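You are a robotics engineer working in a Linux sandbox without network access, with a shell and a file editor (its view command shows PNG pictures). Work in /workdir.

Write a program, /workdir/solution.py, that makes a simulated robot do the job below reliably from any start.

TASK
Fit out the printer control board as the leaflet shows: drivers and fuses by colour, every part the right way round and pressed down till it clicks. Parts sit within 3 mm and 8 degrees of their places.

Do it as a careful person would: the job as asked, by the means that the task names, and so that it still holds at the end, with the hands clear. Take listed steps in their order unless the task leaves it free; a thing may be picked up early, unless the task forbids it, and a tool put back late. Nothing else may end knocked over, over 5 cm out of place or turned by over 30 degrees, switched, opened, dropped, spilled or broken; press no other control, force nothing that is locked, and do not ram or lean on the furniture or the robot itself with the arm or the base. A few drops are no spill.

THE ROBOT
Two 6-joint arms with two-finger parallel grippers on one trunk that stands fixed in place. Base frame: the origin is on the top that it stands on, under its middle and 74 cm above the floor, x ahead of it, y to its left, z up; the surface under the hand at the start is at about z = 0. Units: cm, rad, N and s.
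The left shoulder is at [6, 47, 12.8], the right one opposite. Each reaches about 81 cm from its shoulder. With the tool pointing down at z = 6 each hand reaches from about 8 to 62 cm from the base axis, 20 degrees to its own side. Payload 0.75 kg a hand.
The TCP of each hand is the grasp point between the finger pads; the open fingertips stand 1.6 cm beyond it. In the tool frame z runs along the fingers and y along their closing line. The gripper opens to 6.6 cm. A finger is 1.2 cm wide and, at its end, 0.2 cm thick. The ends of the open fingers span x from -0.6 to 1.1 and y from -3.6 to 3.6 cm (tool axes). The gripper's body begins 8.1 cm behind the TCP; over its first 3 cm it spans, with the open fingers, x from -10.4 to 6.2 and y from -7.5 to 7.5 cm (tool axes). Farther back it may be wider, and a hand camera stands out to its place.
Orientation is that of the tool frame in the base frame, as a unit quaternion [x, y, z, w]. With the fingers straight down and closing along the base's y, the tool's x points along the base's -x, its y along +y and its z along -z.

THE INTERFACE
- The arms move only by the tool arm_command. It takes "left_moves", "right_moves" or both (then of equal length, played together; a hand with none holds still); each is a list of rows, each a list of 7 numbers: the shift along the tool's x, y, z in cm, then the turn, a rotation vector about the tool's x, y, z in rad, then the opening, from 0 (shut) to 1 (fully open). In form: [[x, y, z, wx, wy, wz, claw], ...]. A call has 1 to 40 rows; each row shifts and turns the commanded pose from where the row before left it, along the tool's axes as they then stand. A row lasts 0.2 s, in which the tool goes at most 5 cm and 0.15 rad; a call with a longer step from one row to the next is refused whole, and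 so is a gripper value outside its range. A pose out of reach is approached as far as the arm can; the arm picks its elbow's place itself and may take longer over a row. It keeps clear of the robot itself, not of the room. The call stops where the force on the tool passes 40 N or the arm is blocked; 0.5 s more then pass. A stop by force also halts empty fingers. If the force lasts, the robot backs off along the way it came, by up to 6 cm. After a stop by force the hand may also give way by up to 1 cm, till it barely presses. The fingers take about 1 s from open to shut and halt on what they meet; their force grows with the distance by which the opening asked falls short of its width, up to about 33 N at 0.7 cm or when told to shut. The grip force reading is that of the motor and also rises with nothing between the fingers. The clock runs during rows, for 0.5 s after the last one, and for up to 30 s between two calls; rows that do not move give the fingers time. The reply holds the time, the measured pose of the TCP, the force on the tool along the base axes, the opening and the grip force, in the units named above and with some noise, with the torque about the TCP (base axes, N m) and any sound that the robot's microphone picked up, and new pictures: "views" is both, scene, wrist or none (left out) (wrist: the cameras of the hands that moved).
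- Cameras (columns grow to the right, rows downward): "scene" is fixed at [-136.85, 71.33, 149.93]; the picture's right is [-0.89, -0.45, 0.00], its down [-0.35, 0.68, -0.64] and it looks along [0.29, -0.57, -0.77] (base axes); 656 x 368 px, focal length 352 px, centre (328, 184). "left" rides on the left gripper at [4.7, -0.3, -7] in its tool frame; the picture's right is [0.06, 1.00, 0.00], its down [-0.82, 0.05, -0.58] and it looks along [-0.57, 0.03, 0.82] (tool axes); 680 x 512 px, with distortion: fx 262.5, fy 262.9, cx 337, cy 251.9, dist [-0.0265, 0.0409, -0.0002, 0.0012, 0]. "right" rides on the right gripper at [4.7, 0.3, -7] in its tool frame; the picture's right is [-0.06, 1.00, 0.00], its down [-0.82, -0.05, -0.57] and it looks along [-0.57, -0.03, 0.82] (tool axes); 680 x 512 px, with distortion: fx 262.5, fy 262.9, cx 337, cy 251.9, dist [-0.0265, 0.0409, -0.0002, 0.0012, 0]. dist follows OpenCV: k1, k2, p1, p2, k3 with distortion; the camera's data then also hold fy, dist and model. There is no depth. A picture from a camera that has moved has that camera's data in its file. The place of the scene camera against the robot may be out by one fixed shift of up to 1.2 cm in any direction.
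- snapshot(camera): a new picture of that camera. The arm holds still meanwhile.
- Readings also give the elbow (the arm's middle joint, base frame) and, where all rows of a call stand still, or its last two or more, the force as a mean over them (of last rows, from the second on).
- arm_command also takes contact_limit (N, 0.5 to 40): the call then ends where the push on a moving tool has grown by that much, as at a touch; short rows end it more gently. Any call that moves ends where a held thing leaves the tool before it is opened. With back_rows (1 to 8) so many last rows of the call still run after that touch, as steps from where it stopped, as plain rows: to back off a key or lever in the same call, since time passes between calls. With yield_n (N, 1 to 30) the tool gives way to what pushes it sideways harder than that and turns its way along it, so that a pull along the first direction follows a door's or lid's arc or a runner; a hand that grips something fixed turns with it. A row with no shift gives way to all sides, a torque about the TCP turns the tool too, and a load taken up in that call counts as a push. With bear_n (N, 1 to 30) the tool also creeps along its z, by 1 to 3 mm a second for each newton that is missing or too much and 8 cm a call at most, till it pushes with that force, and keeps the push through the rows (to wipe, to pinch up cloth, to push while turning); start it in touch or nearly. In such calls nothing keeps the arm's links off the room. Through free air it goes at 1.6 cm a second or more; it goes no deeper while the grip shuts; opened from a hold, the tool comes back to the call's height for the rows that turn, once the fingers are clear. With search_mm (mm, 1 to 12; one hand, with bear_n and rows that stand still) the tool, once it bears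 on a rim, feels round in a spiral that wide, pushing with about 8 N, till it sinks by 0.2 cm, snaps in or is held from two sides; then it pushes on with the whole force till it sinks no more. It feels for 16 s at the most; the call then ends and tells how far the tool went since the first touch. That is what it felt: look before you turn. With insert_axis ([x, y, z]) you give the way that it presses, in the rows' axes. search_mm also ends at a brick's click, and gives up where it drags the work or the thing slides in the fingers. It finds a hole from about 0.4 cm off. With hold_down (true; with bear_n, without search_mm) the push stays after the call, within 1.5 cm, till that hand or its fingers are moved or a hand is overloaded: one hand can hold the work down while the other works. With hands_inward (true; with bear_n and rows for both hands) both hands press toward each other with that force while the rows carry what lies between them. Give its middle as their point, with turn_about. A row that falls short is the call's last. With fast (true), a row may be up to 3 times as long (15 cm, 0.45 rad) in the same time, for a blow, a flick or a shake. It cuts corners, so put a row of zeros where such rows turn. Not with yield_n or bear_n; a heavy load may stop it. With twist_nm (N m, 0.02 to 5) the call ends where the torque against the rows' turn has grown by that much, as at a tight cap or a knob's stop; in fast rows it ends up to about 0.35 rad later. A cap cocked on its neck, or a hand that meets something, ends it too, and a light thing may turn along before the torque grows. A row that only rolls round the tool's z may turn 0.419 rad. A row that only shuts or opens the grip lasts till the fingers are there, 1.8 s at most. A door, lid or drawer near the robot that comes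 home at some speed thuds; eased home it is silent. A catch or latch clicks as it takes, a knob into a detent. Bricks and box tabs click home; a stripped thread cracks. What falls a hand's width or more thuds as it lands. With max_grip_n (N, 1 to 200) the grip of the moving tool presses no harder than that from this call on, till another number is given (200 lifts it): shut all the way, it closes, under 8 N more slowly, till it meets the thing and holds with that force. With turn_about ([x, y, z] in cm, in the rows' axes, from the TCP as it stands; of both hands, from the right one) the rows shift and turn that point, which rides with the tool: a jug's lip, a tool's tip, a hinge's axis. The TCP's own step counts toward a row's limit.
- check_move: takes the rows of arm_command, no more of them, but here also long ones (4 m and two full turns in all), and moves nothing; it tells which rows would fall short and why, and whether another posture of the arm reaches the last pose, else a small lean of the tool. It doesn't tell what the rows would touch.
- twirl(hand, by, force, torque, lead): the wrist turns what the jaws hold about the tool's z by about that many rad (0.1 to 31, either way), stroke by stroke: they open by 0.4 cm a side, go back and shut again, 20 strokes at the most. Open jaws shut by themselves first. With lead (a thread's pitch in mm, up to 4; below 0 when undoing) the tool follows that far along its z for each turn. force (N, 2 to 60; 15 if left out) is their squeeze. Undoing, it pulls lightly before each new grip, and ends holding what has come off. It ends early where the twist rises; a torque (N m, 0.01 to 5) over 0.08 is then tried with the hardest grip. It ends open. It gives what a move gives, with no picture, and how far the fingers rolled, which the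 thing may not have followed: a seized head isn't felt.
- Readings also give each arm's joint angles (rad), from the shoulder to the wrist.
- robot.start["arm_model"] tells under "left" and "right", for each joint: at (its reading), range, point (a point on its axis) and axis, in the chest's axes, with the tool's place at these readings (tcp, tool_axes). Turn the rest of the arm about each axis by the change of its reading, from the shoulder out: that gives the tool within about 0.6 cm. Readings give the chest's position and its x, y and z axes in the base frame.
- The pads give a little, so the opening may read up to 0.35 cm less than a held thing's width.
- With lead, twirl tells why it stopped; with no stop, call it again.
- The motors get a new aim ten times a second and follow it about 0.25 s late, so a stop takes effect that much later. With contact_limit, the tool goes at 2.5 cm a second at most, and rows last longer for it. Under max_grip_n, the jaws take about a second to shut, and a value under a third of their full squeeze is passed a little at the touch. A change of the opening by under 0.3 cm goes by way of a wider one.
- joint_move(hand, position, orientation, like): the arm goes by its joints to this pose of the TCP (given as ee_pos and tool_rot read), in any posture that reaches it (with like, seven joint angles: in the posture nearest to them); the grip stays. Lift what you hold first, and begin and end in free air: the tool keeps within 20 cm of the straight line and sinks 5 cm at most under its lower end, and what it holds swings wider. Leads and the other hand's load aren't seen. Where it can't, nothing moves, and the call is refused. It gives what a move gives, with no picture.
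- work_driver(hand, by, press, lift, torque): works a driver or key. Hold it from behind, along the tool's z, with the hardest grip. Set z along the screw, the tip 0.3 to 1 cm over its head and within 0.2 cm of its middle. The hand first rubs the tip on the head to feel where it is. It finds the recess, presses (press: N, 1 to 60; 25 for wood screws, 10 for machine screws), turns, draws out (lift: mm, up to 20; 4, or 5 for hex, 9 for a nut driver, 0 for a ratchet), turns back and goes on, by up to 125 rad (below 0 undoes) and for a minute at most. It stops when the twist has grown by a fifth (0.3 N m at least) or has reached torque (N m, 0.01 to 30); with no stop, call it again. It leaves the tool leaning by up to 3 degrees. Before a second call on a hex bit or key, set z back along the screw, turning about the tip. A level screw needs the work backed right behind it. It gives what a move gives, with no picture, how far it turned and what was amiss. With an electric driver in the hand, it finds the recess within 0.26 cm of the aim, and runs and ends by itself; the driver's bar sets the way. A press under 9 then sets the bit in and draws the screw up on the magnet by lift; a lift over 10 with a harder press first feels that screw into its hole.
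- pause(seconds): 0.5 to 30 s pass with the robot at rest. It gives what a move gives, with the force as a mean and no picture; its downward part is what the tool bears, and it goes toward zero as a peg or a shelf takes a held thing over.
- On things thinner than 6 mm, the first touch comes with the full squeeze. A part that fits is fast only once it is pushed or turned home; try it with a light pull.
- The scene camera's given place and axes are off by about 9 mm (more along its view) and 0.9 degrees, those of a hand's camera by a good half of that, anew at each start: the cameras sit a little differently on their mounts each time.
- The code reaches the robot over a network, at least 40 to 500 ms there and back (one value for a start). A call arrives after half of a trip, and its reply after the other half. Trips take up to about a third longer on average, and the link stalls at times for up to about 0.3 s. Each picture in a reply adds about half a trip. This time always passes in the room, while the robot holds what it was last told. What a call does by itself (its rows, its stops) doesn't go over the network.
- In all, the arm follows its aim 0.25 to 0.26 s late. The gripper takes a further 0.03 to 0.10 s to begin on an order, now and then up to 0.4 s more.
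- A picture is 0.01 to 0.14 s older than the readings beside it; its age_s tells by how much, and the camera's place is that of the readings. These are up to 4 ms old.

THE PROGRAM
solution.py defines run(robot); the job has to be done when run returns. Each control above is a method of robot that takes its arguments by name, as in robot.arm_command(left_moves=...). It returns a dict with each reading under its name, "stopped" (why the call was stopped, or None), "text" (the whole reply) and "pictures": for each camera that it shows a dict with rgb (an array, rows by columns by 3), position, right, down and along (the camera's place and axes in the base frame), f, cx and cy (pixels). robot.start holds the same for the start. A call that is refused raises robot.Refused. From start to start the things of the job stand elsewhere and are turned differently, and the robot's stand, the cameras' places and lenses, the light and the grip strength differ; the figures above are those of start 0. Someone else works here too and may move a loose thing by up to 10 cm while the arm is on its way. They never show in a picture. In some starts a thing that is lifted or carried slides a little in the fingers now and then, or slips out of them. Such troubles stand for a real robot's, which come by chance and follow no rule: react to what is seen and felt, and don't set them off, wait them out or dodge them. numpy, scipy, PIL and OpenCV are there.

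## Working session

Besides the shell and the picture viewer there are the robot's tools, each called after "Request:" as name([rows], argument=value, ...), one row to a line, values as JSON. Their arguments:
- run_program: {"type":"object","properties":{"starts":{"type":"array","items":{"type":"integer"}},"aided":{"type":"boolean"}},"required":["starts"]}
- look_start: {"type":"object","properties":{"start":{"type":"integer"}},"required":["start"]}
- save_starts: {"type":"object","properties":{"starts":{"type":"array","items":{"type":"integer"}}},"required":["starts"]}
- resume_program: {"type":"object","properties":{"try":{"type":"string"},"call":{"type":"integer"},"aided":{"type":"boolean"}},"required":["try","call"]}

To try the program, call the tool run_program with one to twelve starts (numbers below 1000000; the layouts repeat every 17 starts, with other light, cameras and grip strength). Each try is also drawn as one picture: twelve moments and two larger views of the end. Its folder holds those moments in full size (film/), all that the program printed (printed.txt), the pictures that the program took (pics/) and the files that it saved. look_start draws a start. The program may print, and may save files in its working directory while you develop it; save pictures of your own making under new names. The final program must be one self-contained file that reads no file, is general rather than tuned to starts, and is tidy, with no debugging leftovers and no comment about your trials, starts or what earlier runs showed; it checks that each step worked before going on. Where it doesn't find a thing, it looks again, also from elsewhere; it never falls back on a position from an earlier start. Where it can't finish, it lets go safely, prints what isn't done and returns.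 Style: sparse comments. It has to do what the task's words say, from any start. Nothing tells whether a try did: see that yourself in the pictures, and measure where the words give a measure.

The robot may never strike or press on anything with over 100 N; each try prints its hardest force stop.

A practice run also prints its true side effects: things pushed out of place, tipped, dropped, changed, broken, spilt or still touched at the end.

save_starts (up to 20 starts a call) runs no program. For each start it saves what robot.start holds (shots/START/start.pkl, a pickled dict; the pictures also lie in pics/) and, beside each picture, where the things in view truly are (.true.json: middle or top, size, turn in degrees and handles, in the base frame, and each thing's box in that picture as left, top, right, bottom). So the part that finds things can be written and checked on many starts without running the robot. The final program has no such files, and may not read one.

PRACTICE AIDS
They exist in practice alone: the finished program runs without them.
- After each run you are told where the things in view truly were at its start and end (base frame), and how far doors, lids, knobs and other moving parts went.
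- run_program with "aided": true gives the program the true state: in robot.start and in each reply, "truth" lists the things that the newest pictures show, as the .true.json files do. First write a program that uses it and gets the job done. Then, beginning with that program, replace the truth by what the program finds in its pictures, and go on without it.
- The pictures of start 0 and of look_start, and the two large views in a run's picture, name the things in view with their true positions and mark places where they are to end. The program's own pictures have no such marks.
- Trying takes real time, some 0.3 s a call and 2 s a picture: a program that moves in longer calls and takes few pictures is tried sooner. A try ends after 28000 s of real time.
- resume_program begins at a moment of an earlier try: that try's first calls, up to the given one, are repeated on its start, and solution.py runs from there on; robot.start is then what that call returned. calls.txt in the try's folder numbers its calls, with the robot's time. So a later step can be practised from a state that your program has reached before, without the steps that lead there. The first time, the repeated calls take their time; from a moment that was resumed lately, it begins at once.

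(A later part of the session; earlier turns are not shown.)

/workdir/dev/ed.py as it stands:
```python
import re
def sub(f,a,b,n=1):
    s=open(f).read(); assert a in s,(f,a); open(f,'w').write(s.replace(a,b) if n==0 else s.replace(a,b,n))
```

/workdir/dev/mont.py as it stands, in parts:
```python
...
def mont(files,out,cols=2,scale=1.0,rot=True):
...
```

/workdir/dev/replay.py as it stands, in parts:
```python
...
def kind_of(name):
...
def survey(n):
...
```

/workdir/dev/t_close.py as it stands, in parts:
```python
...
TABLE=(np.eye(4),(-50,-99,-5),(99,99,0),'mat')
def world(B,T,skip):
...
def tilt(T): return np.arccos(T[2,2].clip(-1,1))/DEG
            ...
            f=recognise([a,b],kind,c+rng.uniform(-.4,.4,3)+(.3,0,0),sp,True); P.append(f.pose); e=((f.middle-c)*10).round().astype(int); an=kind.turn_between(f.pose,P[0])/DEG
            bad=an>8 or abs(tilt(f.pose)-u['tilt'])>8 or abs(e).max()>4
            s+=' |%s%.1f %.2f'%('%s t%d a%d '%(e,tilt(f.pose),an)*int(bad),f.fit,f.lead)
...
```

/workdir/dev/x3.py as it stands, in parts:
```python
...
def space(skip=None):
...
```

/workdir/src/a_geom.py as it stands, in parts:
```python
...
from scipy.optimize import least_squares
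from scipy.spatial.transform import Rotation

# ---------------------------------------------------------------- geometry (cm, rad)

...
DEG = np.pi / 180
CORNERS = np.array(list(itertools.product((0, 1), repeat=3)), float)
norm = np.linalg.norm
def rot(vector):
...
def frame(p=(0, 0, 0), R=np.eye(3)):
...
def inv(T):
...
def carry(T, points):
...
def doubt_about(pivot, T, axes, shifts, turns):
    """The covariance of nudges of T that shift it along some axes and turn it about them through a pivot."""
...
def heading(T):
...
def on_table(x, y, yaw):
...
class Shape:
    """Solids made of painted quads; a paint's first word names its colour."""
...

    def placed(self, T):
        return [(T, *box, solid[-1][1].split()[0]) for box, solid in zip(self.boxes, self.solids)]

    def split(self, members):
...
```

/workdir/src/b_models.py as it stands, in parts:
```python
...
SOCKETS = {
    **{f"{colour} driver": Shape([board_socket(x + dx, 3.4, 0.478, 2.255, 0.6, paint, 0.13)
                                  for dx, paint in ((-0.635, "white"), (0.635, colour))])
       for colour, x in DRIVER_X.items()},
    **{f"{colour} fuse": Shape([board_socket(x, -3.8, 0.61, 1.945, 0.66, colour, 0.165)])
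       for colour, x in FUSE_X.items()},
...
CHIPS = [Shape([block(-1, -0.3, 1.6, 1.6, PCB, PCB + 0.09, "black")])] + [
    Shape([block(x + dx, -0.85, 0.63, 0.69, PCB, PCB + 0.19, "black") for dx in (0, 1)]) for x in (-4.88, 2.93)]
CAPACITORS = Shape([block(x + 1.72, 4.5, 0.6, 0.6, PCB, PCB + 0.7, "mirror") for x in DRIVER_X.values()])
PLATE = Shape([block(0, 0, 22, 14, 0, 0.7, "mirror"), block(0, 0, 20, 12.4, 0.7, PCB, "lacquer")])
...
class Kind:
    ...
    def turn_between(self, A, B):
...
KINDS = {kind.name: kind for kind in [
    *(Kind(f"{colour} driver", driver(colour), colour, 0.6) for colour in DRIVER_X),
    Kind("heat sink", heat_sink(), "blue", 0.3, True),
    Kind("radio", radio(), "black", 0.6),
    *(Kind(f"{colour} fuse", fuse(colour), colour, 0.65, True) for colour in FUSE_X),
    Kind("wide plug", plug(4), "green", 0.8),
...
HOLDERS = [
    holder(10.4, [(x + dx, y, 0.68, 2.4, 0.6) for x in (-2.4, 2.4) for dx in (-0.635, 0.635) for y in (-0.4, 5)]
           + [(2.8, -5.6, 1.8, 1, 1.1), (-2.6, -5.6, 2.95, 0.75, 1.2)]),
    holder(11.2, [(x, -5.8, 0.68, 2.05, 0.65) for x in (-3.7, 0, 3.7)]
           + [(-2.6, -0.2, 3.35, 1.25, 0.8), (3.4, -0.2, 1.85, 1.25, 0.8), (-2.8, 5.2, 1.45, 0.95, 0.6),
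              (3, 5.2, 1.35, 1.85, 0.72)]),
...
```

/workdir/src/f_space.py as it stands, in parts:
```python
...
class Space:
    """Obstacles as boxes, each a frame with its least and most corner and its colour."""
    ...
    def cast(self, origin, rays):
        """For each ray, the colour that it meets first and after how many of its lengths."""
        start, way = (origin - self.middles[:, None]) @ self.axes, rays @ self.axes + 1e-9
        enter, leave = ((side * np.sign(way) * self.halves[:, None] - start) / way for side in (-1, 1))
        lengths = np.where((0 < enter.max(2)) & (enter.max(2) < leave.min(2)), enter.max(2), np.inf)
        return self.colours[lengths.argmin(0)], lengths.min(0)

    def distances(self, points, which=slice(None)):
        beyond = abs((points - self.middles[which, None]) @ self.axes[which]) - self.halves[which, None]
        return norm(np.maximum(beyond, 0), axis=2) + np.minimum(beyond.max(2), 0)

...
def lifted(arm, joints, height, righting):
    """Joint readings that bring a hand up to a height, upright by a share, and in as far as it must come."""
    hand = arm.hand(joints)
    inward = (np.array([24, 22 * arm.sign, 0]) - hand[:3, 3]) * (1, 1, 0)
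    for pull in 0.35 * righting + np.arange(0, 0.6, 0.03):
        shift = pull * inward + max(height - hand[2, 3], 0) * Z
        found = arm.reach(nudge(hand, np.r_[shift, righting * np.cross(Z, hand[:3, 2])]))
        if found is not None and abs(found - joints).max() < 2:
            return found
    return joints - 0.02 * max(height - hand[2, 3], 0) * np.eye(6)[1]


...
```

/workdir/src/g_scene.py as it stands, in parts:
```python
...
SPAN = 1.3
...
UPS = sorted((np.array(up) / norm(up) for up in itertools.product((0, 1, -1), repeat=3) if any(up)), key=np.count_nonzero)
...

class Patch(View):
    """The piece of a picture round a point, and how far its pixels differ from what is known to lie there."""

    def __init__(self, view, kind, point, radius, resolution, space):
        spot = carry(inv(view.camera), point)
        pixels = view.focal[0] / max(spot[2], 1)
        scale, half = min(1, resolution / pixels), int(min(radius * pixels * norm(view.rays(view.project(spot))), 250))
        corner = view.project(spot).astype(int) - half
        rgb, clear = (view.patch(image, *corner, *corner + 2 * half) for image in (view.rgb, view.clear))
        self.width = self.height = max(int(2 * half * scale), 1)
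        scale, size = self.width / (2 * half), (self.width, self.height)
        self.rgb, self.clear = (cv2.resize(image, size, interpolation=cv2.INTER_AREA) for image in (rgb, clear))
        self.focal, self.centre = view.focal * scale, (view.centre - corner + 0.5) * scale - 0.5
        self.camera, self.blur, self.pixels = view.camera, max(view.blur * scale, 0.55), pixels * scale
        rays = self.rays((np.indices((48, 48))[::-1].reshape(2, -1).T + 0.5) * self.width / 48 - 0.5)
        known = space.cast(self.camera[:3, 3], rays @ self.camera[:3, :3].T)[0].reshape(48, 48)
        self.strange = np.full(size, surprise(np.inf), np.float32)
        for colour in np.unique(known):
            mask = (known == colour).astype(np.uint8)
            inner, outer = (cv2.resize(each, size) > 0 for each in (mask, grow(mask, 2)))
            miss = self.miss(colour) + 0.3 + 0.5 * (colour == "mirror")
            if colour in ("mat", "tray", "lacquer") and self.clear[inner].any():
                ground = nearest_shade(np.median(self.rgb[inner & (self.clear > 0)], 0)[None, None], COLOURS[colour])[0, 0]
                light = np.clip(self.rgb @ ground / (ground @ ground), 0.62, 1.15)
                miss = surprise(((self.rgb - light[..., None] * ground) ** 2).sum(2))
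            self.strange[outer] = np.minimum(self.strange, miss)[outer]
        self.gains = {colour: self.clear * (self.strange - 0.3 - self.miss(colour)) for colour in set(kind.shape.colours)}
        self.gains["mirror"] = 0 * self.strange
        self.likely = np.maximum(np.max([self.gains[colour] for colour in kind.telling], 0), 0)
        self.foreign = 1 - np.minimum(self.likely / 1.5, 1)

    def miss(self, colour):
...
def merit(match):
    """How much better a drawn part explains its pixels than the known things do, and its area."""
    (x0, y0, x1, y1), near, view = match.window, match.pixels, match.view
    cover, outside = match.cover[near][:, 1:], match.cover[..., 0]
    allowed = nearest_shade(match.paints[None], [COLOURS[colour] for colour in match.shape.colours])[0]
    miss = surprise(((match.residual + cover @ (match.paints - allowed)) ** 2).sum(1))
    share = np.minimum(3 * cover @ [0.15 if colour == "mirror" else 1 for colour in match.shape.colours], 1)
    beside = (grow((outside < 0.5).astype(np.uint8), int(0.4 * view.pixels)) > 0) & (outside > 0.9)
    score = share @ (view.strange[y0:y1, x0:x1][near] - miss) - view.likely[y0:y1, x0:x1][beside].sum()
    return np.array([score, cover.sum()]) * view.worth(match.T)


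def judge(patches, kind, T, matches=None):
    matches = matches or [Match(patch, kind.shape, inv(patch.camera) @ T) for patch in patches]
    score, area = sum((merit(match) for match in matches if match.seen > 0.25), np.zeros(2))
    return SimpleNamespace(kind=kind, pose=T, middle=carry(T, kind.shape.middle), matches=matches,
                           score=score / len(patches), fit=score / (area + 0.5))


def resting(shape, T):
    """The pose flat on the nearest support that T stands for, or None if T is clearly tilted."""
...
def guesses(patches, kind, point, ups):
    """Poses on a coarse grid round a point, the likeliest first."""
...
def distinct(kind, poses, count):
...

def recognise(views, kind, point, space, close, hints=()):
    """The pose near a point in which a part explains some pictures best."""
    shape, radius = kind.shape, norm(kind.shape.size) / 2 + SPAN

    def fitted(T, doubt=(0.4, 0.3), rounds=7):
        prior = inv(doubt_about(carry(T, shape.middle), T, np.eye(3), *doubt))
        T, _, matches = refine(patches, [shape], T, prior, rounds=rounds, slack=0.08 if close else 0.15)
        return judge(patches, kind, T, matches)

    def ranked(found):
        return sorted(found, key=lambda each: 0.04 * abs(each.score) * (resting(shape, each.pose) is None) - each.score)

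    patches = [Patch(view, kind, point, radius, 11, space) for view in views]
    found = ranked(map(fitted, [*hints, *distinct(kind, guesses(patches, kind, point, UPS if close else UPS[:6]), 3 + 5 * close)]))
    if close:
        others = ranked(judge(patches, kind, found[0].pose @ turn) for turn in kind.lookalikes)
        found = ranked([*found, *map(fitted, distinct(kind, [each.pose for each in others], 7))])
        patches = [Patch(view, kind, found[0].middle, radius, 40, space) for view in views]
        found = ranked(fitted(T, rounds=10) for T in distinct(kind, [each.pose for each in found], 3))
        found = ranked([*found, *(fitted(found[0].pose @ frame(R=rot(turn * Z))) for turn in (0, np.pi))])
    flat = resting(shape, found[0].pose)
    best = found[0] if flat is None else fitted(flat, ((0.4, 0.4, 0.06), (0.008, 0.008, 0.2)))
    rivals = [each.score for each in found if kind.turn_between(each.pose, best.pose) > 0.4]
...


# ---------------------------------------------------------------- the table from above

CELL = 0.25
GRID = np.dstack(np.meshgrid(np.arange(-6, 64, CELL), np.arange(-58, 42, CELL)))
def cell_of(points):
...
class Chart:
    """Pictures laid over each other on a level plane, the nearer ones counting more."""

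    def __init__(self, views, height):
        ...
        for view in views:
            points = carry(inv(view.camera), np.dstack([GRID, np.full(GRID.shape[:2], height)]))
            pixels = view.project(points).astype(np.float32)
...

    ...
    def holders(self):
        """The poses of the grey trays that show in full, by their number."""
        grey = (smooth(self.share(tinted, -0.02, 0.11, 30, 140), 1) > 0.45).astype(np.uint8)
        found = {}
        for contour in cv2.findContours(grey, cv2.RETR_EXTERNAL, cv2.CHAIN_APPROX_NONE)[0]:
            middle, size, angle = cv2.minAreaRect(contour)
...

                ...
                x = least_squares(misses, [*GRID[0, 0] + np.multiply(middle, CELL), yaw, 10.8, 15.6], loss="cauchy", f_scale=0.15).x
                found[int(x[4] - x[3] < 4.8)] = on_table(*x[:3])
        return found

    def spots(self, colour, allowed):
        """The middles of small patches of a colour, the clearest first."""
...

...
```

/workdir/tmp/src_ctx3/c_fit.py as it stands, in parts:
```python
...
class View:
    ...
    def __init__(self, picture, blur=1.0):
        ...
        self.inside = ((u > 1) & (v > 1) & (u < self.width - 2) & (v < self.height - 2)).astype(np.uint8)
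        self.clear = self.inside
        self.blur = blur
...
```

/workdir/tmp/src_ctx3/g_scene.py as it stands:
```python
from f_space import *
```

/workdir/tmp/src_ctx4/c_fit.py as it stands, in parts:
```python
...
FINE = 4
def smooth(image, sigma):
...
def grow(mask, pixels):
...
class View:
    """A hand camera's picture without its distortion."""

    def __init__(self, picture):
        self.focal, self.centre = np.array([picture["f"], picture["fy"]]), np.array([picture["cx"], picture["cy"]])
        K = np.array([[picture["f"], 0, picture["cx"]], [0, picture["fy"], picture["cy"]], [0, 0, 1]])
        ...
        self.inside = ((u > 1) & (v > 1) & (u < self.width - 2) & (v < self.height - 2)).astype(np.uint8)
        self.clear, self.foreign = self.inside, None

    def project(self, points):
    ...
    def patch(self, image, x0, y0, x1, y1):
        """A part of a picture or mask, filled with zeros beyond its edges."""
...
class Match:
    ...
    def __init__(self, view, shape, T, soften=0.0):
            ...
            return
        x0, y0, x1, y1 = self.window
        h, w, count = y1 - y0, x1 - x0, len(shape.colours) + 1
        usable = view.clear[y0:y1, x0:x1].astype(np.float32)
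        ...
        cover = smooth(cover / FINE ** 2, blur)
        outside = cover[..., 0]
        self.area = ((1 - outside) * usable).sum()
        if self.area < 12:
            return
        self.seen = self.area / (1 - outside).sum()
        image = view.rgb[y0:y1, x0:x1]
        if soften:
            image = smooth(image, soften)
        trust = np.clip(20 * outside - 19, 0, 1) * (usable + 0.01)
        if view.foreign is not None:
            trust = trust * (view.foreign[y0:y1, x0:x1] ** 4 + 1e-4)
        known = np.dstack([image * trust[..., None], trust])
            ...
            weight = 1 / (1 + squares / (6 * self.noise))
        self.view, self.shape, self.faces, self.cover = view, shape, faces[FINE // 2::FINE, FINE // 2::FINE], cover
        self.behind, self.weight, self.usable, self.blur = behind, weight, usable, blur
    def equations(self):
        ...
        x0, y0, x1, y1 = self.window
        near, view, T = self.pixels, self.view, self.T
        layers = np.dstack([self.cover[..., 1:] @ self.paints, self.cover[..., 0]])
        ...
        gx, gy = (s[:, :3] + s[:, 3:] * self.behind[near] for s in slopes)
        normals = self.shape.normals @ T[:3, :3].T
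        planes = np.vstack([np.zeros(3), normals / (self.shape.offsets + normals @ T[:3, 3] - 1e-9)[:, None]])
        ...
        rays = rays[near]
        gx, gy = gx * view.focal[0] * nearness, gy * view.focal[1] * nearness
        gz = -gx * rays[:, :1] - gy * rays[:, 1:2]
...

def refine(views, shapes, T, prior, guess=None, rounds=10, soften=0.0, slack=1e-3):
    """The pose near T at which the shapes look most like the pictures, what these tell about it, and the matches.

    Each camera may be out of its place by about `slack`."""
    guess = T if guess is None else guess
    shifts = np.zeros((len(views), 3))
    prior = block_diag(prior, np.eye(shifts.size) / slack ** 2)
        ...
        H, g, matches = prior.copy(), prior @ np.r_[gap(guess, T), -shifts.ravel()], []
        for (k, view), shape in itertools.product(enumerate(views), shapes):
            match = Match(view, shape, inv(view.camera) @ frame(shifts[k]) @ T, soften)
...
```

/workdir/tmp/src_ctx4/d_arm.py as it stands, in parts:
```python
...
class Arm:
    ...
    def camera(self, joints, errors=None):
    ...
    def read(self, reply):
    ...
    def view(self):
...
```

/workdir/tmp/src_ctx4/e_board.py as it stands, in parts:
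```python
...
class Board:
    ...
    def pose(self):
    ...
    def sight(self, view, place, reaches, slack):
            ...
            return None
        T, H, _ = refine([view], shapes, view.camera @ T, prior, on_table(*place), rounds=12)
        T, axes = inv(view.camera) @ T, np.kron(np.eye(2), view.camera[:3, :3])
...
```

View /workdir/tmp/c.png

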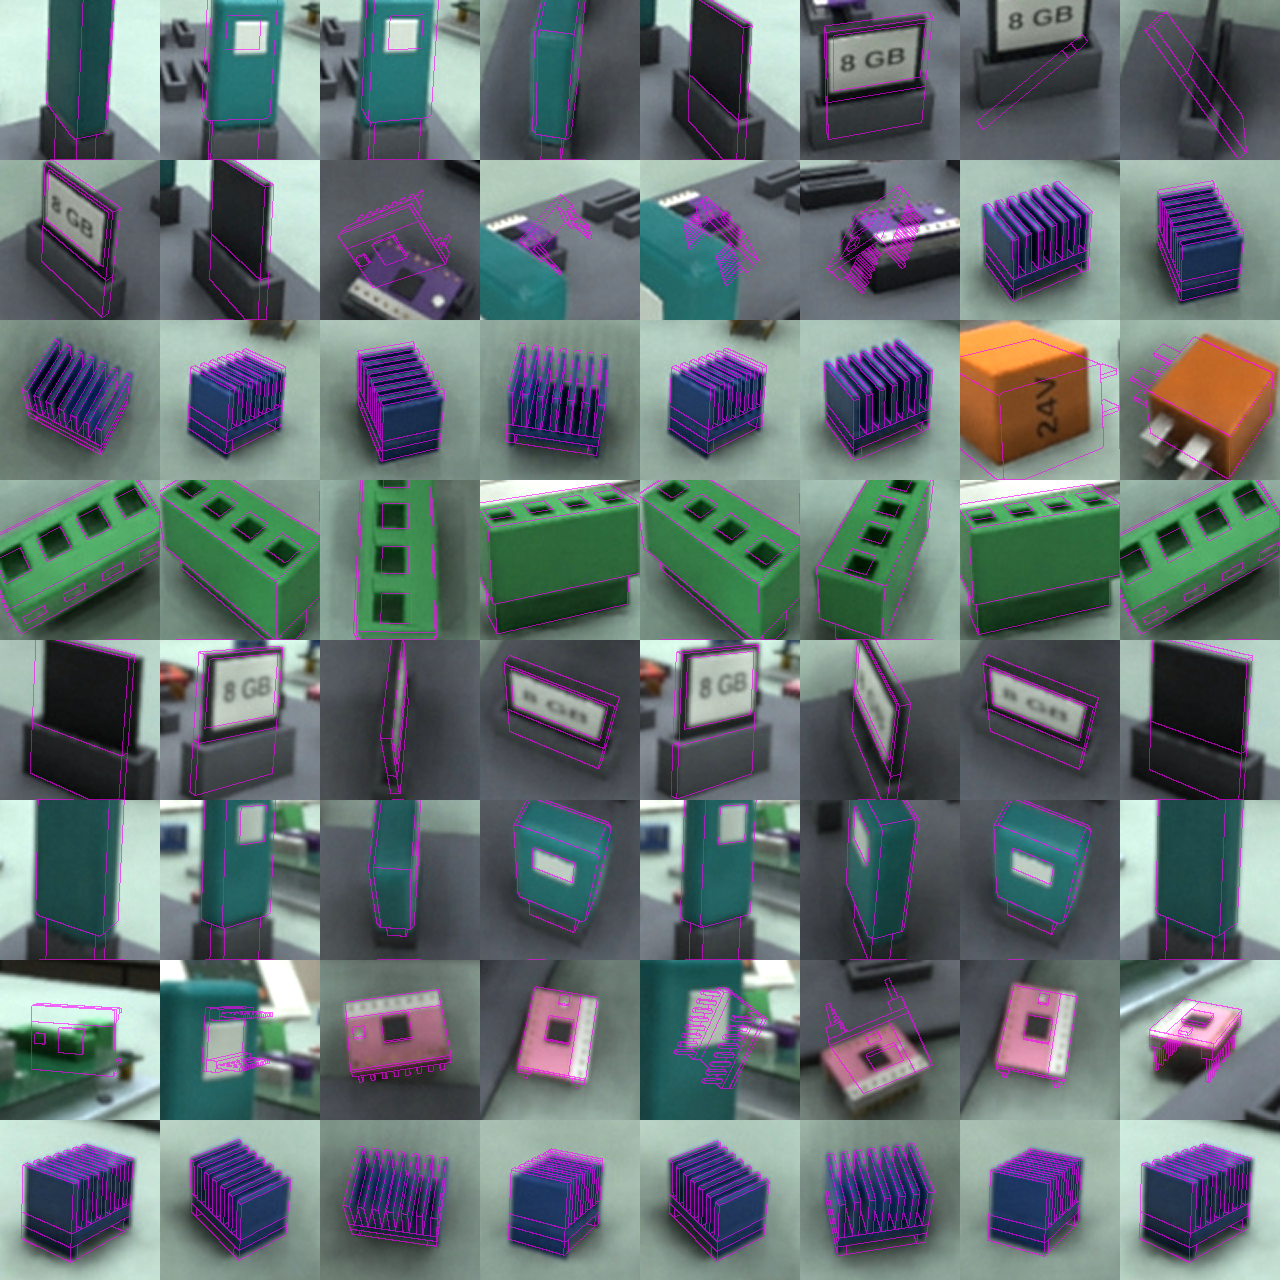

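```bash
cd /workdir; cat > tmp/e.py <<'E'
from ed import *
s=open('src/g_scene.py').read()
a=s.index('    def spots(self')
s=s[:a]+'''    def leaflets(self):
        """Boxes for the white sheets that lean back behind the work."""
        white = smooth(self.share(tinted, 0, 0, 110, 400), 1) > 0.5
        count, labels = cv2.connectedComponents((white & (GRID[..., 0] > 40)).astype(np.uint8))
        boxes = []
        for mask in (labels == label for label in range(1, count)):
            if mask.sum() * CELL ** 2 > 30:
                front = GRID[mask.any(1), mask[mask.any(1)].argmax(1)]
                slope, offset = siegelslopes(front[:, 0], front[:, 1])
                ends = front[abs(front[:, 0] - slope * front[:, 1] - offset) < 0.8, 1] * np.hypot(1, slope)
                T = on_table(offset, 0, -np.arctan(slope)) @ frame(R=rot(27 * DEG * Y))
                boxes.append((T, (0, ends.min() - 0.5, 0), (14, ends.max() + 0.5, 31), "mirror"))
        return boxes

    def clutter(self, known):
        """Boxes for whatever else lies on the mat."""
        other = (self.share(tinted, -0.133, -0.064, 70, 215) < 0.35) & (self.weight > 0.05) & ~footprint(known, 1)
        other = cv2.morphologyEx(other.astype(np.uint8), cv2.MORPH_OPEN, np.ones((3, 3), np.uint8))
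        rectangles = map(cv2.minAreaRect, cv2.findContours(other, cv2.RETR_EXTERNAL, cv2.CHAIN_APPROX_SIMPLE)[0])
        return [(on_table(*GRID[0, 0] + np.multiply(middle, CELL), angle * DEG), (-w * CELL / 2, -d * CELL / 2, 0),
                 (w * CELL / 2, d * CELL / 2, 2.6), "mat") for middle, (w, d), angle in rectangles if w * d * CELL ** 2 < 200]

    def spots(self, colour, allowed):
        """The middles of small patches of a colour, the clearest first."""
        if colour == "black":
            share = self.share(tinted, 0, -0.03, 75, 400) + self.share(lambda rgb: rgb.max(2) < 55)
        else:
            share = self.share(likeness, colour)
        strength = smooth(share, 0.5 / CELL) - 1.4 * smooth(share, 1.5 / CELL)
        peaks = (strength == grow(strength, 4)) & (strength > 0.025) & allowed
        return [np.r_[spot, 1.3] for spot in GRID[peaks][np.argsort(-strength[peaks])]]


def footprint(boxes, margin):
    mask = np.zeros(GRID.shape[:2], np.uint8)
    for T, lo, hi, _ in boxes:
        corners = cell_of(carry(T, lo + CORNERS * np.subtract(hi, lo)))
        cv2.fillConvexPoly(mask, cv2.convexHull(np.rint(corners).astype(np.int32)), 1)
    return grow(mask, int(margin / CELL)) > 0


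def best_views(views, point, count):
    """The nearest pictures that show what lies round a point."""
    def shows(view):
        points = carry(inv(view.camera), point + 1.8 * (CORNERS - 0.5))
        return points[:, 2].min() > 3 and map_coordinates(view.clear, view.project(points).T[::-1], order=0).all()

    return sorted(filter(shows, views), key=lambda view: norm(view.camera[:3, 3] - point))[:count]
'''
open('src/g_scene.py','w').write(s)
sub('src/a_geom.py','from scipy.spatial.transform import Rotation\n','from scipy.spatial.transform import Rotation\nfrom scipy.stats import siegelslopes\n')
E
./py tmp/e.py
cat > dev/t_survey.py <<'E'
from t_close import *
np.set_printoptions(precision=1,suppress=True)
FIXED=[TABLE,(np.eye(4),(-9,-6.5,0),(5.5,6.5,40),'mirror'),(np.eye(4),(-8,37,0),(16,57,2),'black'),(np.eye(4),(-8,-57,0),(16,-37,2),'black')]
for n in map(int,sys.argv[1].split(',')):
    arms,vs,place,T=survey(n); B=on_table(*place); t0=time.process_time()
    c=Chart(vs,.6); H=c.holders(); Lf=c.leaflets()
    tb=[t for t in T if 'board' in t['name']][0]; off=np.r_[place[:2]-tb['centre'][:2],0]
    bs=FIXED+Lf+[b for s in [PLATE,CAPACITORS,*CHIPS,*SOCKETS.values()] for b in s.placed(B)]+[b for k in H for b in HOLDERS[k].placed(H[k])]
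    sp=Space(bs); c2=Chart(vs,1.4); ok=~footprint(FIXED[1:]+Lf,.5)&(GRID[...,0]<57)&(GRID[...,1]>-50)&(GRID[...,1]<37); out=''; cnt=0
    tl=[t for t in T if 'leaflet' in t['name']][0]
    for kind in KINDS.values():
        if kind.name in('card','stick') or (sys.argv[2:] and kind.name not in sys.argv[2:]): continue
        tr=[np.array(t['centre'])+off for t in T if kind_of(t['name']) is kind]; F=[]
        for r,p in enumerate(c2.spots(kind.colour,ok)[:14]):
            v=best_views(vs,p,3)
            if v: f=recognise(v,kind,p,sp,False); f.r=r; F.append(f); cnt+=1
        good=[max([f for f in F if norm((f.middle-p)[:2])<1.1],key=lambda f:f.score,default=None) for p in tr]
        others=[np.array(t['centre'])+off for t in T if kind_of(t['name'])]
        bad=max([f for f in F if all(norm((f.middle-p)[:2])>2 for p in others)],key=lambda f:f.score,default=None)
        for g,p in zip(good,tr):
            if g is None: out+='\n  MISS %s %s'%(kind.name,p)
            elif g.fit<.6 or g.r>5 or(bad and bad.score>.5*g.score): out+='\n  %s r%d s%.1f f%.2f %s'%(kind.name,g.r,g.score,g.fit,p)+(' vs s%.1f f%.2f %s'%(bad.score,bad.fit,bad.middle) if bad and bad.score>.5*g.score else '')
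    print(n,'%.0fs'%(time.process_time()-t0),cnt,[(b[0][0,3].round(1).item(),round(b[1][1]),round(b[2][1])) for b in Lf],round(tl['centre'][0]-tl['size'][1]/2,1),tl['centre'][1],out,flush=True)
E
./py dev/t_survey.py 6,7,8,9,10,11,1,2 > tmp/o1 2>&1 & ./py dev/t_survey.py 12,13,14,15,16,17,5,3; wait; cat tmp/o1
```

```text
Traceback (most recent call last):
  File "/workdir/dev/t_survey.py", line 7, in <module>
    tb=[t for t in T if 'board' in t['name']][0]; off=np.r_[place[:2]-tb['centre'][:2],0]
       ~~~~~~~~~~~~~~~~~~~~~~~~~~~~~~~~~~~~~~^^^
IndexError: list index out of rangeTraceback (most recent call last):
  File "/workdir/dev/t_survey.py", line 7, in <module>
    tb=[t for t in T if 'board' in t['name']][0]; off=np.r_[place[:2]-tb['centre'][:2],0]
       ~~~~~~~~~~~~~~~~~~~~~~~~~~~~~~~~~~~~~~^^^
IndexError: list index out of range
```

```bash
cd /workdir; ./py - <<'E'
from ed import *
sub('dev/t_survey.py',"tb=[t for t in T if 'board' in t['name']][0]; off=np.r_[place[:2]-tb['centre'][:2],0]","off=np.mean([H[t['name'][0]=='f'][:3,3]-t['centre'] for t in T if t['name'] in('driver holder','fuse holder')],0)*(1,1,0)")
E
./py dev/t_survey.py 6,7,8,9,10,11,1,2 > tmp/o1 2>&1 & ./py dev/t_survey.py 12,13,14,15,16,17,5,3; wait; cat tmp/o1
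```

```text
12 55s 94 [(47.0, -18, 25), (36.0, 39, 47)] 46.2 4.0 
  yellow driver r0 s1.6 f0.55 [35.6 14.6  0.9]
  radio r3 s5.0 f1.24 [24.7 -8.   1.5] vs s2.8 f0.74 [47.1 35.3  3. ]
  brown fuse r1 s3.2 f1.05 [ 26.8 -32.7   0.3] vs s3.6 f1.26 [35.2 34.2  0.7]
  red fuse r4 s0.6 f0.26 [  3.7 -23.3   0.3]
  narrow plug r0 s5.7 f1.49 [ 11.9 -31.7   1.2] vs s3.2 f0.69 [34.  30.   0.7]
13 51s 92 [(47.5, -26, 17)] 47.0 -4.7 
  narrow plug r1 s3.8 f1.08 [15.6 -4.8  1.2] vs s3.8 f1.27 [33.3 31.   1.1]
14 47s 94 [(46.8, -23, 19), (46.3, 33, 45)] 46.5 -2.6 
  radio r0 s5.9 f1.39 [ 35.3 -30.9   0.8] vs s3.0 f0.83 [48.4 35.6  3.2]
  brown fuse r0 s5.4 f1.65 [ 22.6 -23.4   0.9] vs s3.2 f1.18 [32.1 34.8  0.9]
  narrow plug r0 s4.7 f1.40 [ 38.1 -24.1   1.2] vs s3.7 f1.22 [32.8 30.6  1.1]
15 44s 96 [(48.8, -32, 10)] 49.9 -9.7 
  radio r0 s5.3 f1.20 [ 40.3 -15.3   0.8] vs s3.9 f0.90 [52.2 35.9  2.6]
  brown fuse r3 s0.6 f0.26 [ 28.4 -13.5   1.7] vs s4.3 f1.10 [ -3.3 -10.8   4.9]
  narrow plug r1 s6.3 f1.63 [ 45.  -19.4   1.2] vs s3.6 f1.18 [38.3 30.4  1.1]
16 42s 87 [(45.2, -26, 17), (45.5, 35, 42)] 45.9 -4.2 
  narrow plug r1 s5.0 f1.43 [ 35.1 -25.3   1.8] vs s3.8 f1.25 [32.6 30.8  1.1]
  relay r0 s5.4 f0.85 [ 21.7 -13.7   2.1] vs s6.6 f1.16 [33.6 37.6  1. ]
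17 48s 101 [(47.8, -21, 22), (52.4, 30, 42)] 47.1 0.8 
  yellow driver r1 s4.4 f1.47 [42.9 22.9  0.6] vs s3.7 f1.02 [31.  33.8  0.8]
  radio r0 s5.7 f1.27 [ 32.8 -34.2   0.8] vs s3.4 f0.85 [25.9 31.1  1.4]
  brown fuse r0 s3.7 f1.29 [ 11.8 -23.6   0.5] vs s4.4 f1.35 [38.9 32.6  1.6]
  narrow plug r0 s6.2 f1.74 [ 40.7 -38.    1.2] vs s3.3 f0.82 [38.5 25.2  0.7]
5 42s 85 [(51.7, -32, 11), (50.0, 36, 42)] 51.6 -11.7 
  brown fuse r1 s3.5 f1.08 [17.8 -4.7  0.3] vs s2.4 f1.00 [36.7 35.9  0.8]
  blue fuse r4 s0.4 f0.29 [26.5 -9.3  1.7]
  narrow plug r1 s6.5 f1.82 [ 26.5 -38.    1.2] vs s3.9 f0.91 [37.7 31.1  0.7]
  relay r0 s6.2 f1.12 [22.5 -5.8  2.1] vs s11.8 f1.63 [37.  34.1  6.5]
3 55s 97 [(48.5, -34, 9), (46.5, 30, 42)] 48.1 -12.2 
  radio r0 s3.1 f0.70 [ 43.5 -20.4   0.8] vs s3.7 f0.85 [19.9 32.8  2.4]
  narrow plug r0 s8.2 f1.75 [13.7 -4.1  0.8] vs s4.1 f1.22 [33.6 25.4  0.8]
  relay r0 s13.7 f2.48 [ 35.6 -37.7   1.5] vs s13.4 f1.74 [32.1 29.4  6.9]
6 59s 107 [(52.7, -32, 11)] 51.9 -11.7 
  radio r5 s1.6 f0.39 [ 31.1 -20.8   0.8]
  brown fuse r2 s3.2 f1.08 [ 21.5 -37.7   0.3] vs s3.2 f1.16 [39.1 32.8  1. ]
7 48s 89 [(46.5, -30, 13), (46.2, 34, 42)] 45.9 -8.7 
  brown fuse r0 s4.1 f1.33 [ 15.6 -15.5   0.3] vs s2.9 f1.03 [35.1 35.4  0.7]
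8 49s 92 [(47.8, -19, 24), (34.2, 39, 48)] 46.4 3.6 
  radio r0 s6.0 f1.36 [ 38.  -15.    0.8] vs s3.7 f0.97 [47.3 35.5  3. ]
  brown fuse r5 s-1.9 f-0.82 [28.3 -3.1  1.7] vs s3.2 f1.15 [33.6 34.5  0.8]
  narrow plug r0 s5.8 f1.51 [35.1 -6.7  1.2] vs s2.9 f0.63 [34.4 30.   0.9]
9 40s 87 [(44.3, -17, 26), (45.8, 35, 42)] 43.9 4.4 
  narrow plug r0 s7.1 f1.98 [ 12.7 -12.8   1.2] vs s4.0 f1.26 [32.8 30.7  1.1]
  relay r0 s14.4 f2.56 [ 39.5 -34.6   1.5] vs s7.8 f1.40 [33.2 37.4  1. ]
10 43s 93 [(47.7, -24, 19)] 47.8 -2.4 
  radio r0 s3.3 f0.81 [ 9.8 -2.5  0.8] vs s3.5 f1.04 [46.1 35.2  3.2]
  brown fuse r3 s3.0 f1.01 [  6.8 -10.3   0.3] vs s2.9 f1.08 [32.4 34.3  0.9]
11 42s 85 [(48.5, -28, 15)] 46.8 -7.8 
  radio r0 s2.6 f0.61 [12.5  0.6  0.8] vs s3.7 f0.89 [46.8 36.4  2.9]
1 39s 83 [(45.4, -18, 22)] 46.0 3.4 
  MISS heat sink [ 11.3 -16.1   0.8]
  MISS heat sink [6.5 7.6 0.8]
  radio r0 s4.0 f0.89 [ 28.8 -34.4   0.8] vs s2.6 f0.66 [18.  35.7  2.3]
  MISS brown fuse [  2.5 -19.6   0.3]
  narrow plug r1 s7.2 f1.77 [ 32.2 -31.1   0.7] vs s4.2 f0.97 [32.7 30.6  0.6]
  relay r0 s15.1 f2.20 [ 32.6 -10.3   0.8] vs s11.5 f1.53 [31.1 33.4  6.4]
2 53s 89 [(44.2, -35, 2)] 44.2 -13.8 
  radio r0 s5.2 f1.12 [ 26.2 -35.6   0.8] vs s5.1 f1.23 [19.9 35.1  4.6]
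  MISS red fuse [  3.6 -16.    0.3]
  MISS narrow plug [ 8.4 -6.2  1.2]
  relay r0 s14.9 f2.60 [36.5 -6.9  1.5] vs s12.4 f1.60 [31.7 33.7  6.5]
```

```bash
cd /workdir; cat > tmp/e.py <<'E'
from ed import *
f='src/a_geom.py'
sub(f,'''    def placed(self, T):''','''    def moved(self, T):
        return Shape([[(carry(T, quad), paint) for quad, paint in solid] for solid in self.solids])

    def placed(self, T):''')
f='src/c_fit.py'
sub(f,'self.clear, self.foreign = self.inside, None','self.clear = self.inside')
sub(f,'''    """A hand camera's picture without its distortion."""
''','''    """A hand camera's picture without its distortion."""

    foreign = depth = None
''')
sub(f,'''        outside = cover[..., 0]
        self.area''','''        outside = cover[..., 0]
        normals = shape.normals @ T[:3, :3].T
        planes = np.vstack([np.zeros(3), normals / (shape.offsets + normals @ T[:3, 3] - 1e-9)[:, None]])
        self.rays = view.rays(np.dstack(np.meshgrid(np.arange(x0, x1), np.arange(y0, y1))))
        depths = carry(T, shape.corners)[:, 2]
        nearness = grow((planes[faces[FINE // 2::FINE, FINE // 2::FINE]] * self.rays).sum(2).astype(np.float32), 2)
        nearness = np.where(nearness > 0, nearness, cv2.dilate(nearness, np.ones((9, 9), np.uint8)))
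        self.nearness = np.clip(nearness, 1 / depths.max(), 1 / depths.min())
        if view.depth is not None:
            usable *= view.depth[y0:y1, x0:x1] * self.nearness > 0.985
        self.area''')
sub(f,'self.view, self.shape, self.faces, self.cover = view, shape, faces[FINE // 2::FINE, FINE // 2::FINE], cover','self.view, self.shape, self.cover = view, shape, cover')
s=open(f).read()
a=s.index('        normals = self.shape.normals @'); b=s.index('        gx, gy = gx * view.focal')
s=s[:a]+'        rays, nearness = self.rays[near], self.nearness[near][:, None]\n'+s[b:]
s=s.replace('''        x0, y0, x1, y1 = self.window
        near, view, T''','''        near, view, T''')
s=s.replace('def refine(views, shapes, T,','def refine(pairs, T,').replace('np.zeros((len(views), 3))','np.zeros((len(pairs), 3))').replace('for (k, view), shape in itertools.product(enumerate(views), shapes):','for k, (view, shape) in enumerate(pairs):')
s=s.replace('''"""The pose near T at which the shapes look most like the pictures, what these tell about it, and the matches.

    Each camera may be out of its place by about `slack`."""''','''"""The pose near T that suits pairs of a picture and a shape best, what they tell about it, and their matches.

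    In each pair, the shape may be out of its place by about `slack`."""''')
s=s.replace('match.seen > 0.25','match.seen > 0.2')
open(f,'w').write(s)
sub('src/e_board.py','refine([view], shapes, view.camera @ T','refine([(view, shape) for shape in shapes], view.camera @ T')
f='src/g_scene.py'
s=open(f).read()
a=s.index('class Patch'); b=s.index('        self.strange = np.full')
s=s[:a]+'''class Crop(View):
    """The piece of a picture round a point, with the colour and the depth of what is known to lie there."""

    def __init__(self, view, point, radius, resolution, space):
        spot = carry(inv(view.camera), point)
        pixels = view.focal[0] / max(spot[2], 1)
        scale, half = min(1, resolution / pixels), int(min(radius * pixels * norm(view.rays(view.project(spot))), 250))
        corner = view.project(spot).astype(int) - half
        rgb, clear = (view.patch(image, *corner, *corner + 2 * half) for image in (view.rgb, view.clear))
        self.width = self.height = max(int(2 * half * scale), 1)
        scale, size = self.width / (2 * half), (self.width, self.height)
        self.rgb, self.clear = (cv2.resize(image, size, interpolation=cv2.INTER_AREA) for image in (rgb, clear))
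        self.focal, self.centre = view.focal * scale, (view.centre - corner + 0.5) * scale - 0.5
        self.camera, self.blur, self.pixels = view.camera, max(view.blur * scale, 0.55), pixels * scale
        rays = self.rays((np.indices((56, 56))[::-1].reshape(2, -1).T + 0.5) * self.width / 56 - 0.5)
        self.known, depth = (each.reshape(56, 56) for each in space.cast(self.camera[:3, 3], rays @ self.camera[:3, :3].T))
        self.depth = cv2.resize(np.where(self.known == "mat", np.inf, depth), size, interpolation=cv2.INTER_NEAREST_EXACT)


class Patch(Crop):
    """A crop that tells how much better a part's colours explain each pixel than the known things do."""

    def __init__(self, view, kind, point, resolution, space):
        super().__init__(view, point, norm(kind.shape.size) / 2 + SPAN, resolution, space)
        size = self.clear.shape
'''+s[b:]
s=s.replace('np.unique(known)','np.unique(self.known)').replace('(known == colour)','(self.known == colour)')
s=s.replace('''    beside = (grow((outside < 0.5).astype(np.uint8), int(0.4 * view.pixels)) > 0) & (outside > 0.9)
    score = share @ (view.strange[y0:y1, x0:x1][near] - miss) - view.likely[y0:y1, x0:x1][beside].sum()
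''','''    beyond = np.ones_like(view.clear)
    beyond[y0:y1, x0:x1] = outside > 0.9
    beside = beyond & (cv2.distanceTransform(beyond, cv2.DIST_L2, 3) < view.halo * view.pixels)
    score = share @ (view.strange[y0:y1, x0:x1][near] - miss) - (view.likely * beside).sum()
''')
s=s.replace('''        self.foreign = 1 - np.minimum(self.likely / 1.5, 1)
''','''        self.foreign, self.halo = 1 - np.minimum(self.likely / 1.5, 1), 0.5 if kind.colour == "black" else 0.9
''')
s=s.replace('match.seen > 0.25','match.seen > 0.2')
a=s.index('def recognise'); b=s.index('# ---------------------------------------------------------------- the table from above')
s=s[:a]+'''def adjust(patches, kind, T, doubt, guess=None, **options):
    T, _, matches = refine([(patch, kind.shape) for patch in patches], T, inv(doubt), guess, **options)
    return judge(patches, kind, T, matches)


def recognise(views, kind, point, space, close, hints=()):
    """The pose near a point in which a part explains some pictures best."""
    def fitted(T, shifts=(0.4, 0.4, 0.25), turns=0.3, rounds=7):
        doubt = doubt_about(carry(T, kind.shape.middle), T, np.eye(3), shifts, turns)
        return adjust(patches, kind, T, doubt, rounds=rounds, slack=0.08 if close else 0.15)

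    def worth(found):
        lowest = carry(found.pose, kind.shape.vertices)[:, 2].min()
        odd = 0.04 * (resting(kind.shape, found.pose) is None) + 0.5 * max(-0.25 - lowest, lowest - 3, 0)
        return found.score - odd * abs(found.score)

    def ranked(found):
        return sorted(found, key=worth, reverse=True)

    patches = [Patch(view, kind, point, 11, space) for view in views]
    starts = distinct(kind, guesses(patches, kind, point, UPS if close else UPS[:6]), 8 if close else 3)
    found = ranked([*map(fitted, starts), *(fitted(T, turns=0.05) for T in hints)])
    if not close:
        return found[0]
    others = ranked(judge(patches, kind, found[0].pose @ turn) for turn in kind.lookalikes)
    found = ranked([*found, *map(fitted, distinct(kind, [each.pose for each in others], 7))])
    patches = [Patch(view, kind, found[0].middle, 40, space) for view in views]
    found = ranked(fitted(T, rounds=10) for T in distinct(kind, [each.pose for each in found], 3))
    found = ranked([*found, *(fitted(found[0].pose @ frame(R=rot(turn * Z))) for turn in (0, np.pi))])
    flat = resting(kind.shape, found[0].pose)
    best = found[0] if flat is None else fitted(flat, (0.4, 0.4, 0.06), (0.008, 0.008, 0.2))
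    rivals = [worth(each) for each in found if kind.turn_between(each.pose, best.pose) > 0.4]
    best.lead = worth(found[0]) - max(rivals, default=0)
    return best


'''+s[b:]
a=s.index('                found[int(x[4]'); b=s.index('        return found\n\n    def leaflets')
s=s[:a]+'''                poses = [(number, on_table(*x[:2], x[2] + turn)) for number in (0, 1) for turn in (0, np.pi)]
                found.update([min(poses, key=lambda pose: light[footprint(HOLDERS[pose[0]].placed(pose[1])[1:], 0)].mean())])
'''+s[b:]
s=s.replace('''        found = {}
        for contour''','''        found, light = {}, self.share(lambda rgb: np.minimum(rgb[..., 1], 110))
        for contour''')
s=s.replace('np.full(GRID.shape[:2], height)','np.zeros(GRID.shape[:2]) + height').replace('on a level plane, the nearer','at some height, the nearer')
open(f,'w').write(s)
f='src/f_space.py'
s=open(f).read()
a=s.index('        start, way = (origin'); b=s.index('    def distances')
s=s[:a]+'''        ahead, spokes = rays.mean(0) / norm(rays.mean(0)), self.middles - origin
        spread = np.arccos(np.min(rays @ ahead / norm(rays, axis=1)) - 1e-9)
        aside = norm(np.cross(spokes, ahead), axis=1) * np.cos(spread) - spokes @ ahead * np.sin(spread)
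        near = aside < norm(self.halves, axis=1)
        start, way = -spokes[near, None] @ self.axes[near], rays @ self.axes[near] + 1e-9
        middle, half = -start / way, abs(self.halves[near, None] / way)
        enter, leave = np.maximum.reduce((middle - half).T).T, np.minimum.reduce((middle + half).T).T
        lengths = np.where((0 < enter) & (enter < leave), enter, np.inf)
        return self.colours[near][lengths.argmin(0)], lengths.min(0)

'''+s[b:]
open(f,'w').write(s)
f='dev/t_survey.py'
sub(f,"c2=Chart(vs,1.4)","c2=Chart(vs,1+1.3*footprint(PLATE.placed(B),0)+.6*footprint([b for k in H for b in HOLDERS[k].placed(H[k])],0))")
sub(f,"print(n,","print(n,[round(heading(H[k])/DEG) for k in(0,1)],off,")
sub('dev/t_close.py',"or abs(e).max()>4","or abs(e).max()>9")
E
./py tmp/e.py
./py dev/t_survey.py 6,8,10,11,2 > tmp/o1 2>&1 & ./py dev/t_survey.py 12,13,15,16,5; wait; cat tmp/o1
```

```text
12 [-117, -91] [ 0.4 -0.4 -0. ] 40s 97 [(47.0, -18, 25), (36.0, 39, 47)] 46.2 4.0 
  narrow plug r1 s5.9 f1.54 [ 11.9 -31.7   1.2] vs s3.1 f0.67 [34.  30.   0.8]
13 [-67, -90] [ 0.5  0.4 -0. ] 40s 96 [(47.5, -26, 17)] 47.0 -4.7 
  narrow plug r1 s3.7 f1.06 [15.6 -4.8  1.2] vs s3.8 f1.25 [33.3 31.   1.1]
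15 [-90, -97] [-0.3 -0.1 -0. ] 48s 103 [(48.8, -32, 10)] 49.9 -9.7 
  brown fuse r3 s0.7 f0.30 [ 28.4 -13.5   1.7]
  narrow plug r1 s6.4 f1.64 [ 45.  -19.4   1.2] vs s3.6 f1.22 [38.2 30.4  1.1]
16 [-90, -90] [-0.6  0.2 -0. ] 38s 91 [(45.2, -26, 17), (45.5, 35, 42)] 45.9 -4.2 
  narrow plug r1 s5.2 f1.51 [ 35.1 -25.3   1.8] vs s3.8 f1.24 [32.6 30.8  1.1]
5 [-85, -89] [-0.2  0.3 -0. ] 34s 84 [(51.7, -32, 11), (50.0, 36, 42)] 51.6 -11.7 
  blue fuse r4 s0.4 f0.28 [26.5 -9.3  1.7]
  narrow plug r1 s6.7 f1.90 [ 26.5 -38.    1.2] vs s4.1 f0.92 [37.8 31.1  0.6]
6 [-92, -89] [-0.   0.1 -0. ] 40s 103 [(52.7, -32, 11)] 51.9 -11.7 
  radio r3 s1.6 f0.39 [ 31.1 -20.8   0.8]
8 [-90, -90] [ 1.1 -0.4 -0. ] 39s 95 [(47.8, -19, 24), (34.2, 39, 48)] 46.4 3.6 
  brown fuse r2 s-4.3 f-1.66 [28.3 -3.1  1.7] vs s-0.4 f-0.96 [ 20.8 -12.4   0.9]
  narrow plug r1 s5.3 f1.39 [35.1 -6.7  1.2] vs s2.8 f0.67 [34.3 30.   0.7]
10 [-90, -92] [-0.2 -0.4 -0. ] 45s 94 [(47.7, -24, 19)] 47.8 -2.4 
  radio r0 s2.9 f0.72 [ 9.8 -2.5  0.8] vs s1.9 f0.57 [46.  35.3  3.4]
11 [-91, -92] [ 1.  0. -0.] 37s 87 [(48.5, -28, 15)] 46.8 -7.8 
  radio r0 s2.4 f0.56 [12.5  0.6  0.8] vs s1.4 f0.42 [ 17.1 -43.7   1.2]
2 [-90, -90] [ 0.2  0.3 -0. ] 37s 90 [(44.2, -35, 2)] 44.2 -13.8 
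  MISS red fuse [  3.6 -16.    0.3]
  MISS narrow plug [ 8.4 -6.2  1.2]
```

```bash
cd /workdir; cat > tmp/sk.py <<'E'
from t_close import *
ims=[]
for n,name,xy in ((8,'brown fuse',(-1.1,2.8)),(15,'brown fuse',(9.9,.7)),(5,'blue fuse',(6.3,-1.8))):
    arms,vs,place,T=survey(n); B=on_table(*place); p=carry(B,np.r_[xy,2.]); kind=KINDS[name]
    sp=world(B,[],p); v=best_views(vs,p,3); f=recognise(v,kind,p,sp,False); print(f.score,f.fit,carry(inv(B),f.middle),tilt(f.pose))
    for w in v:
        P=Patch(w,kind,p,40,sp); ims.append(cv2.resize(np.clip(P.rgb*1.4,0,255).astype(np.uint8),(210,210),interpolation=cv2.INTER_CUBIC))
        ims.append(cv2.resize(np.clip(np.dstack([P.likely,P.strange,-P.gains[kind.colour]])*80,0,255).astype(np.uint8),(210,210),interpolation=cv2.INTER_NEAREST))
mont(ims,'tmp/c.png',6)
E
./py tmp/sk.py
```

```text
-3.4376683338912923 -1.452176471018281 [-1.01   3.404  2.343] 66.98248784972371
0.8049534027746198 0.35872245934248476 [ 9.873 -0.025  1.619] 1.2167822313032994
2.781271665005925 1.5836028141980476 [ 6.129 -2.05   1.906] 4.511297221818552
```

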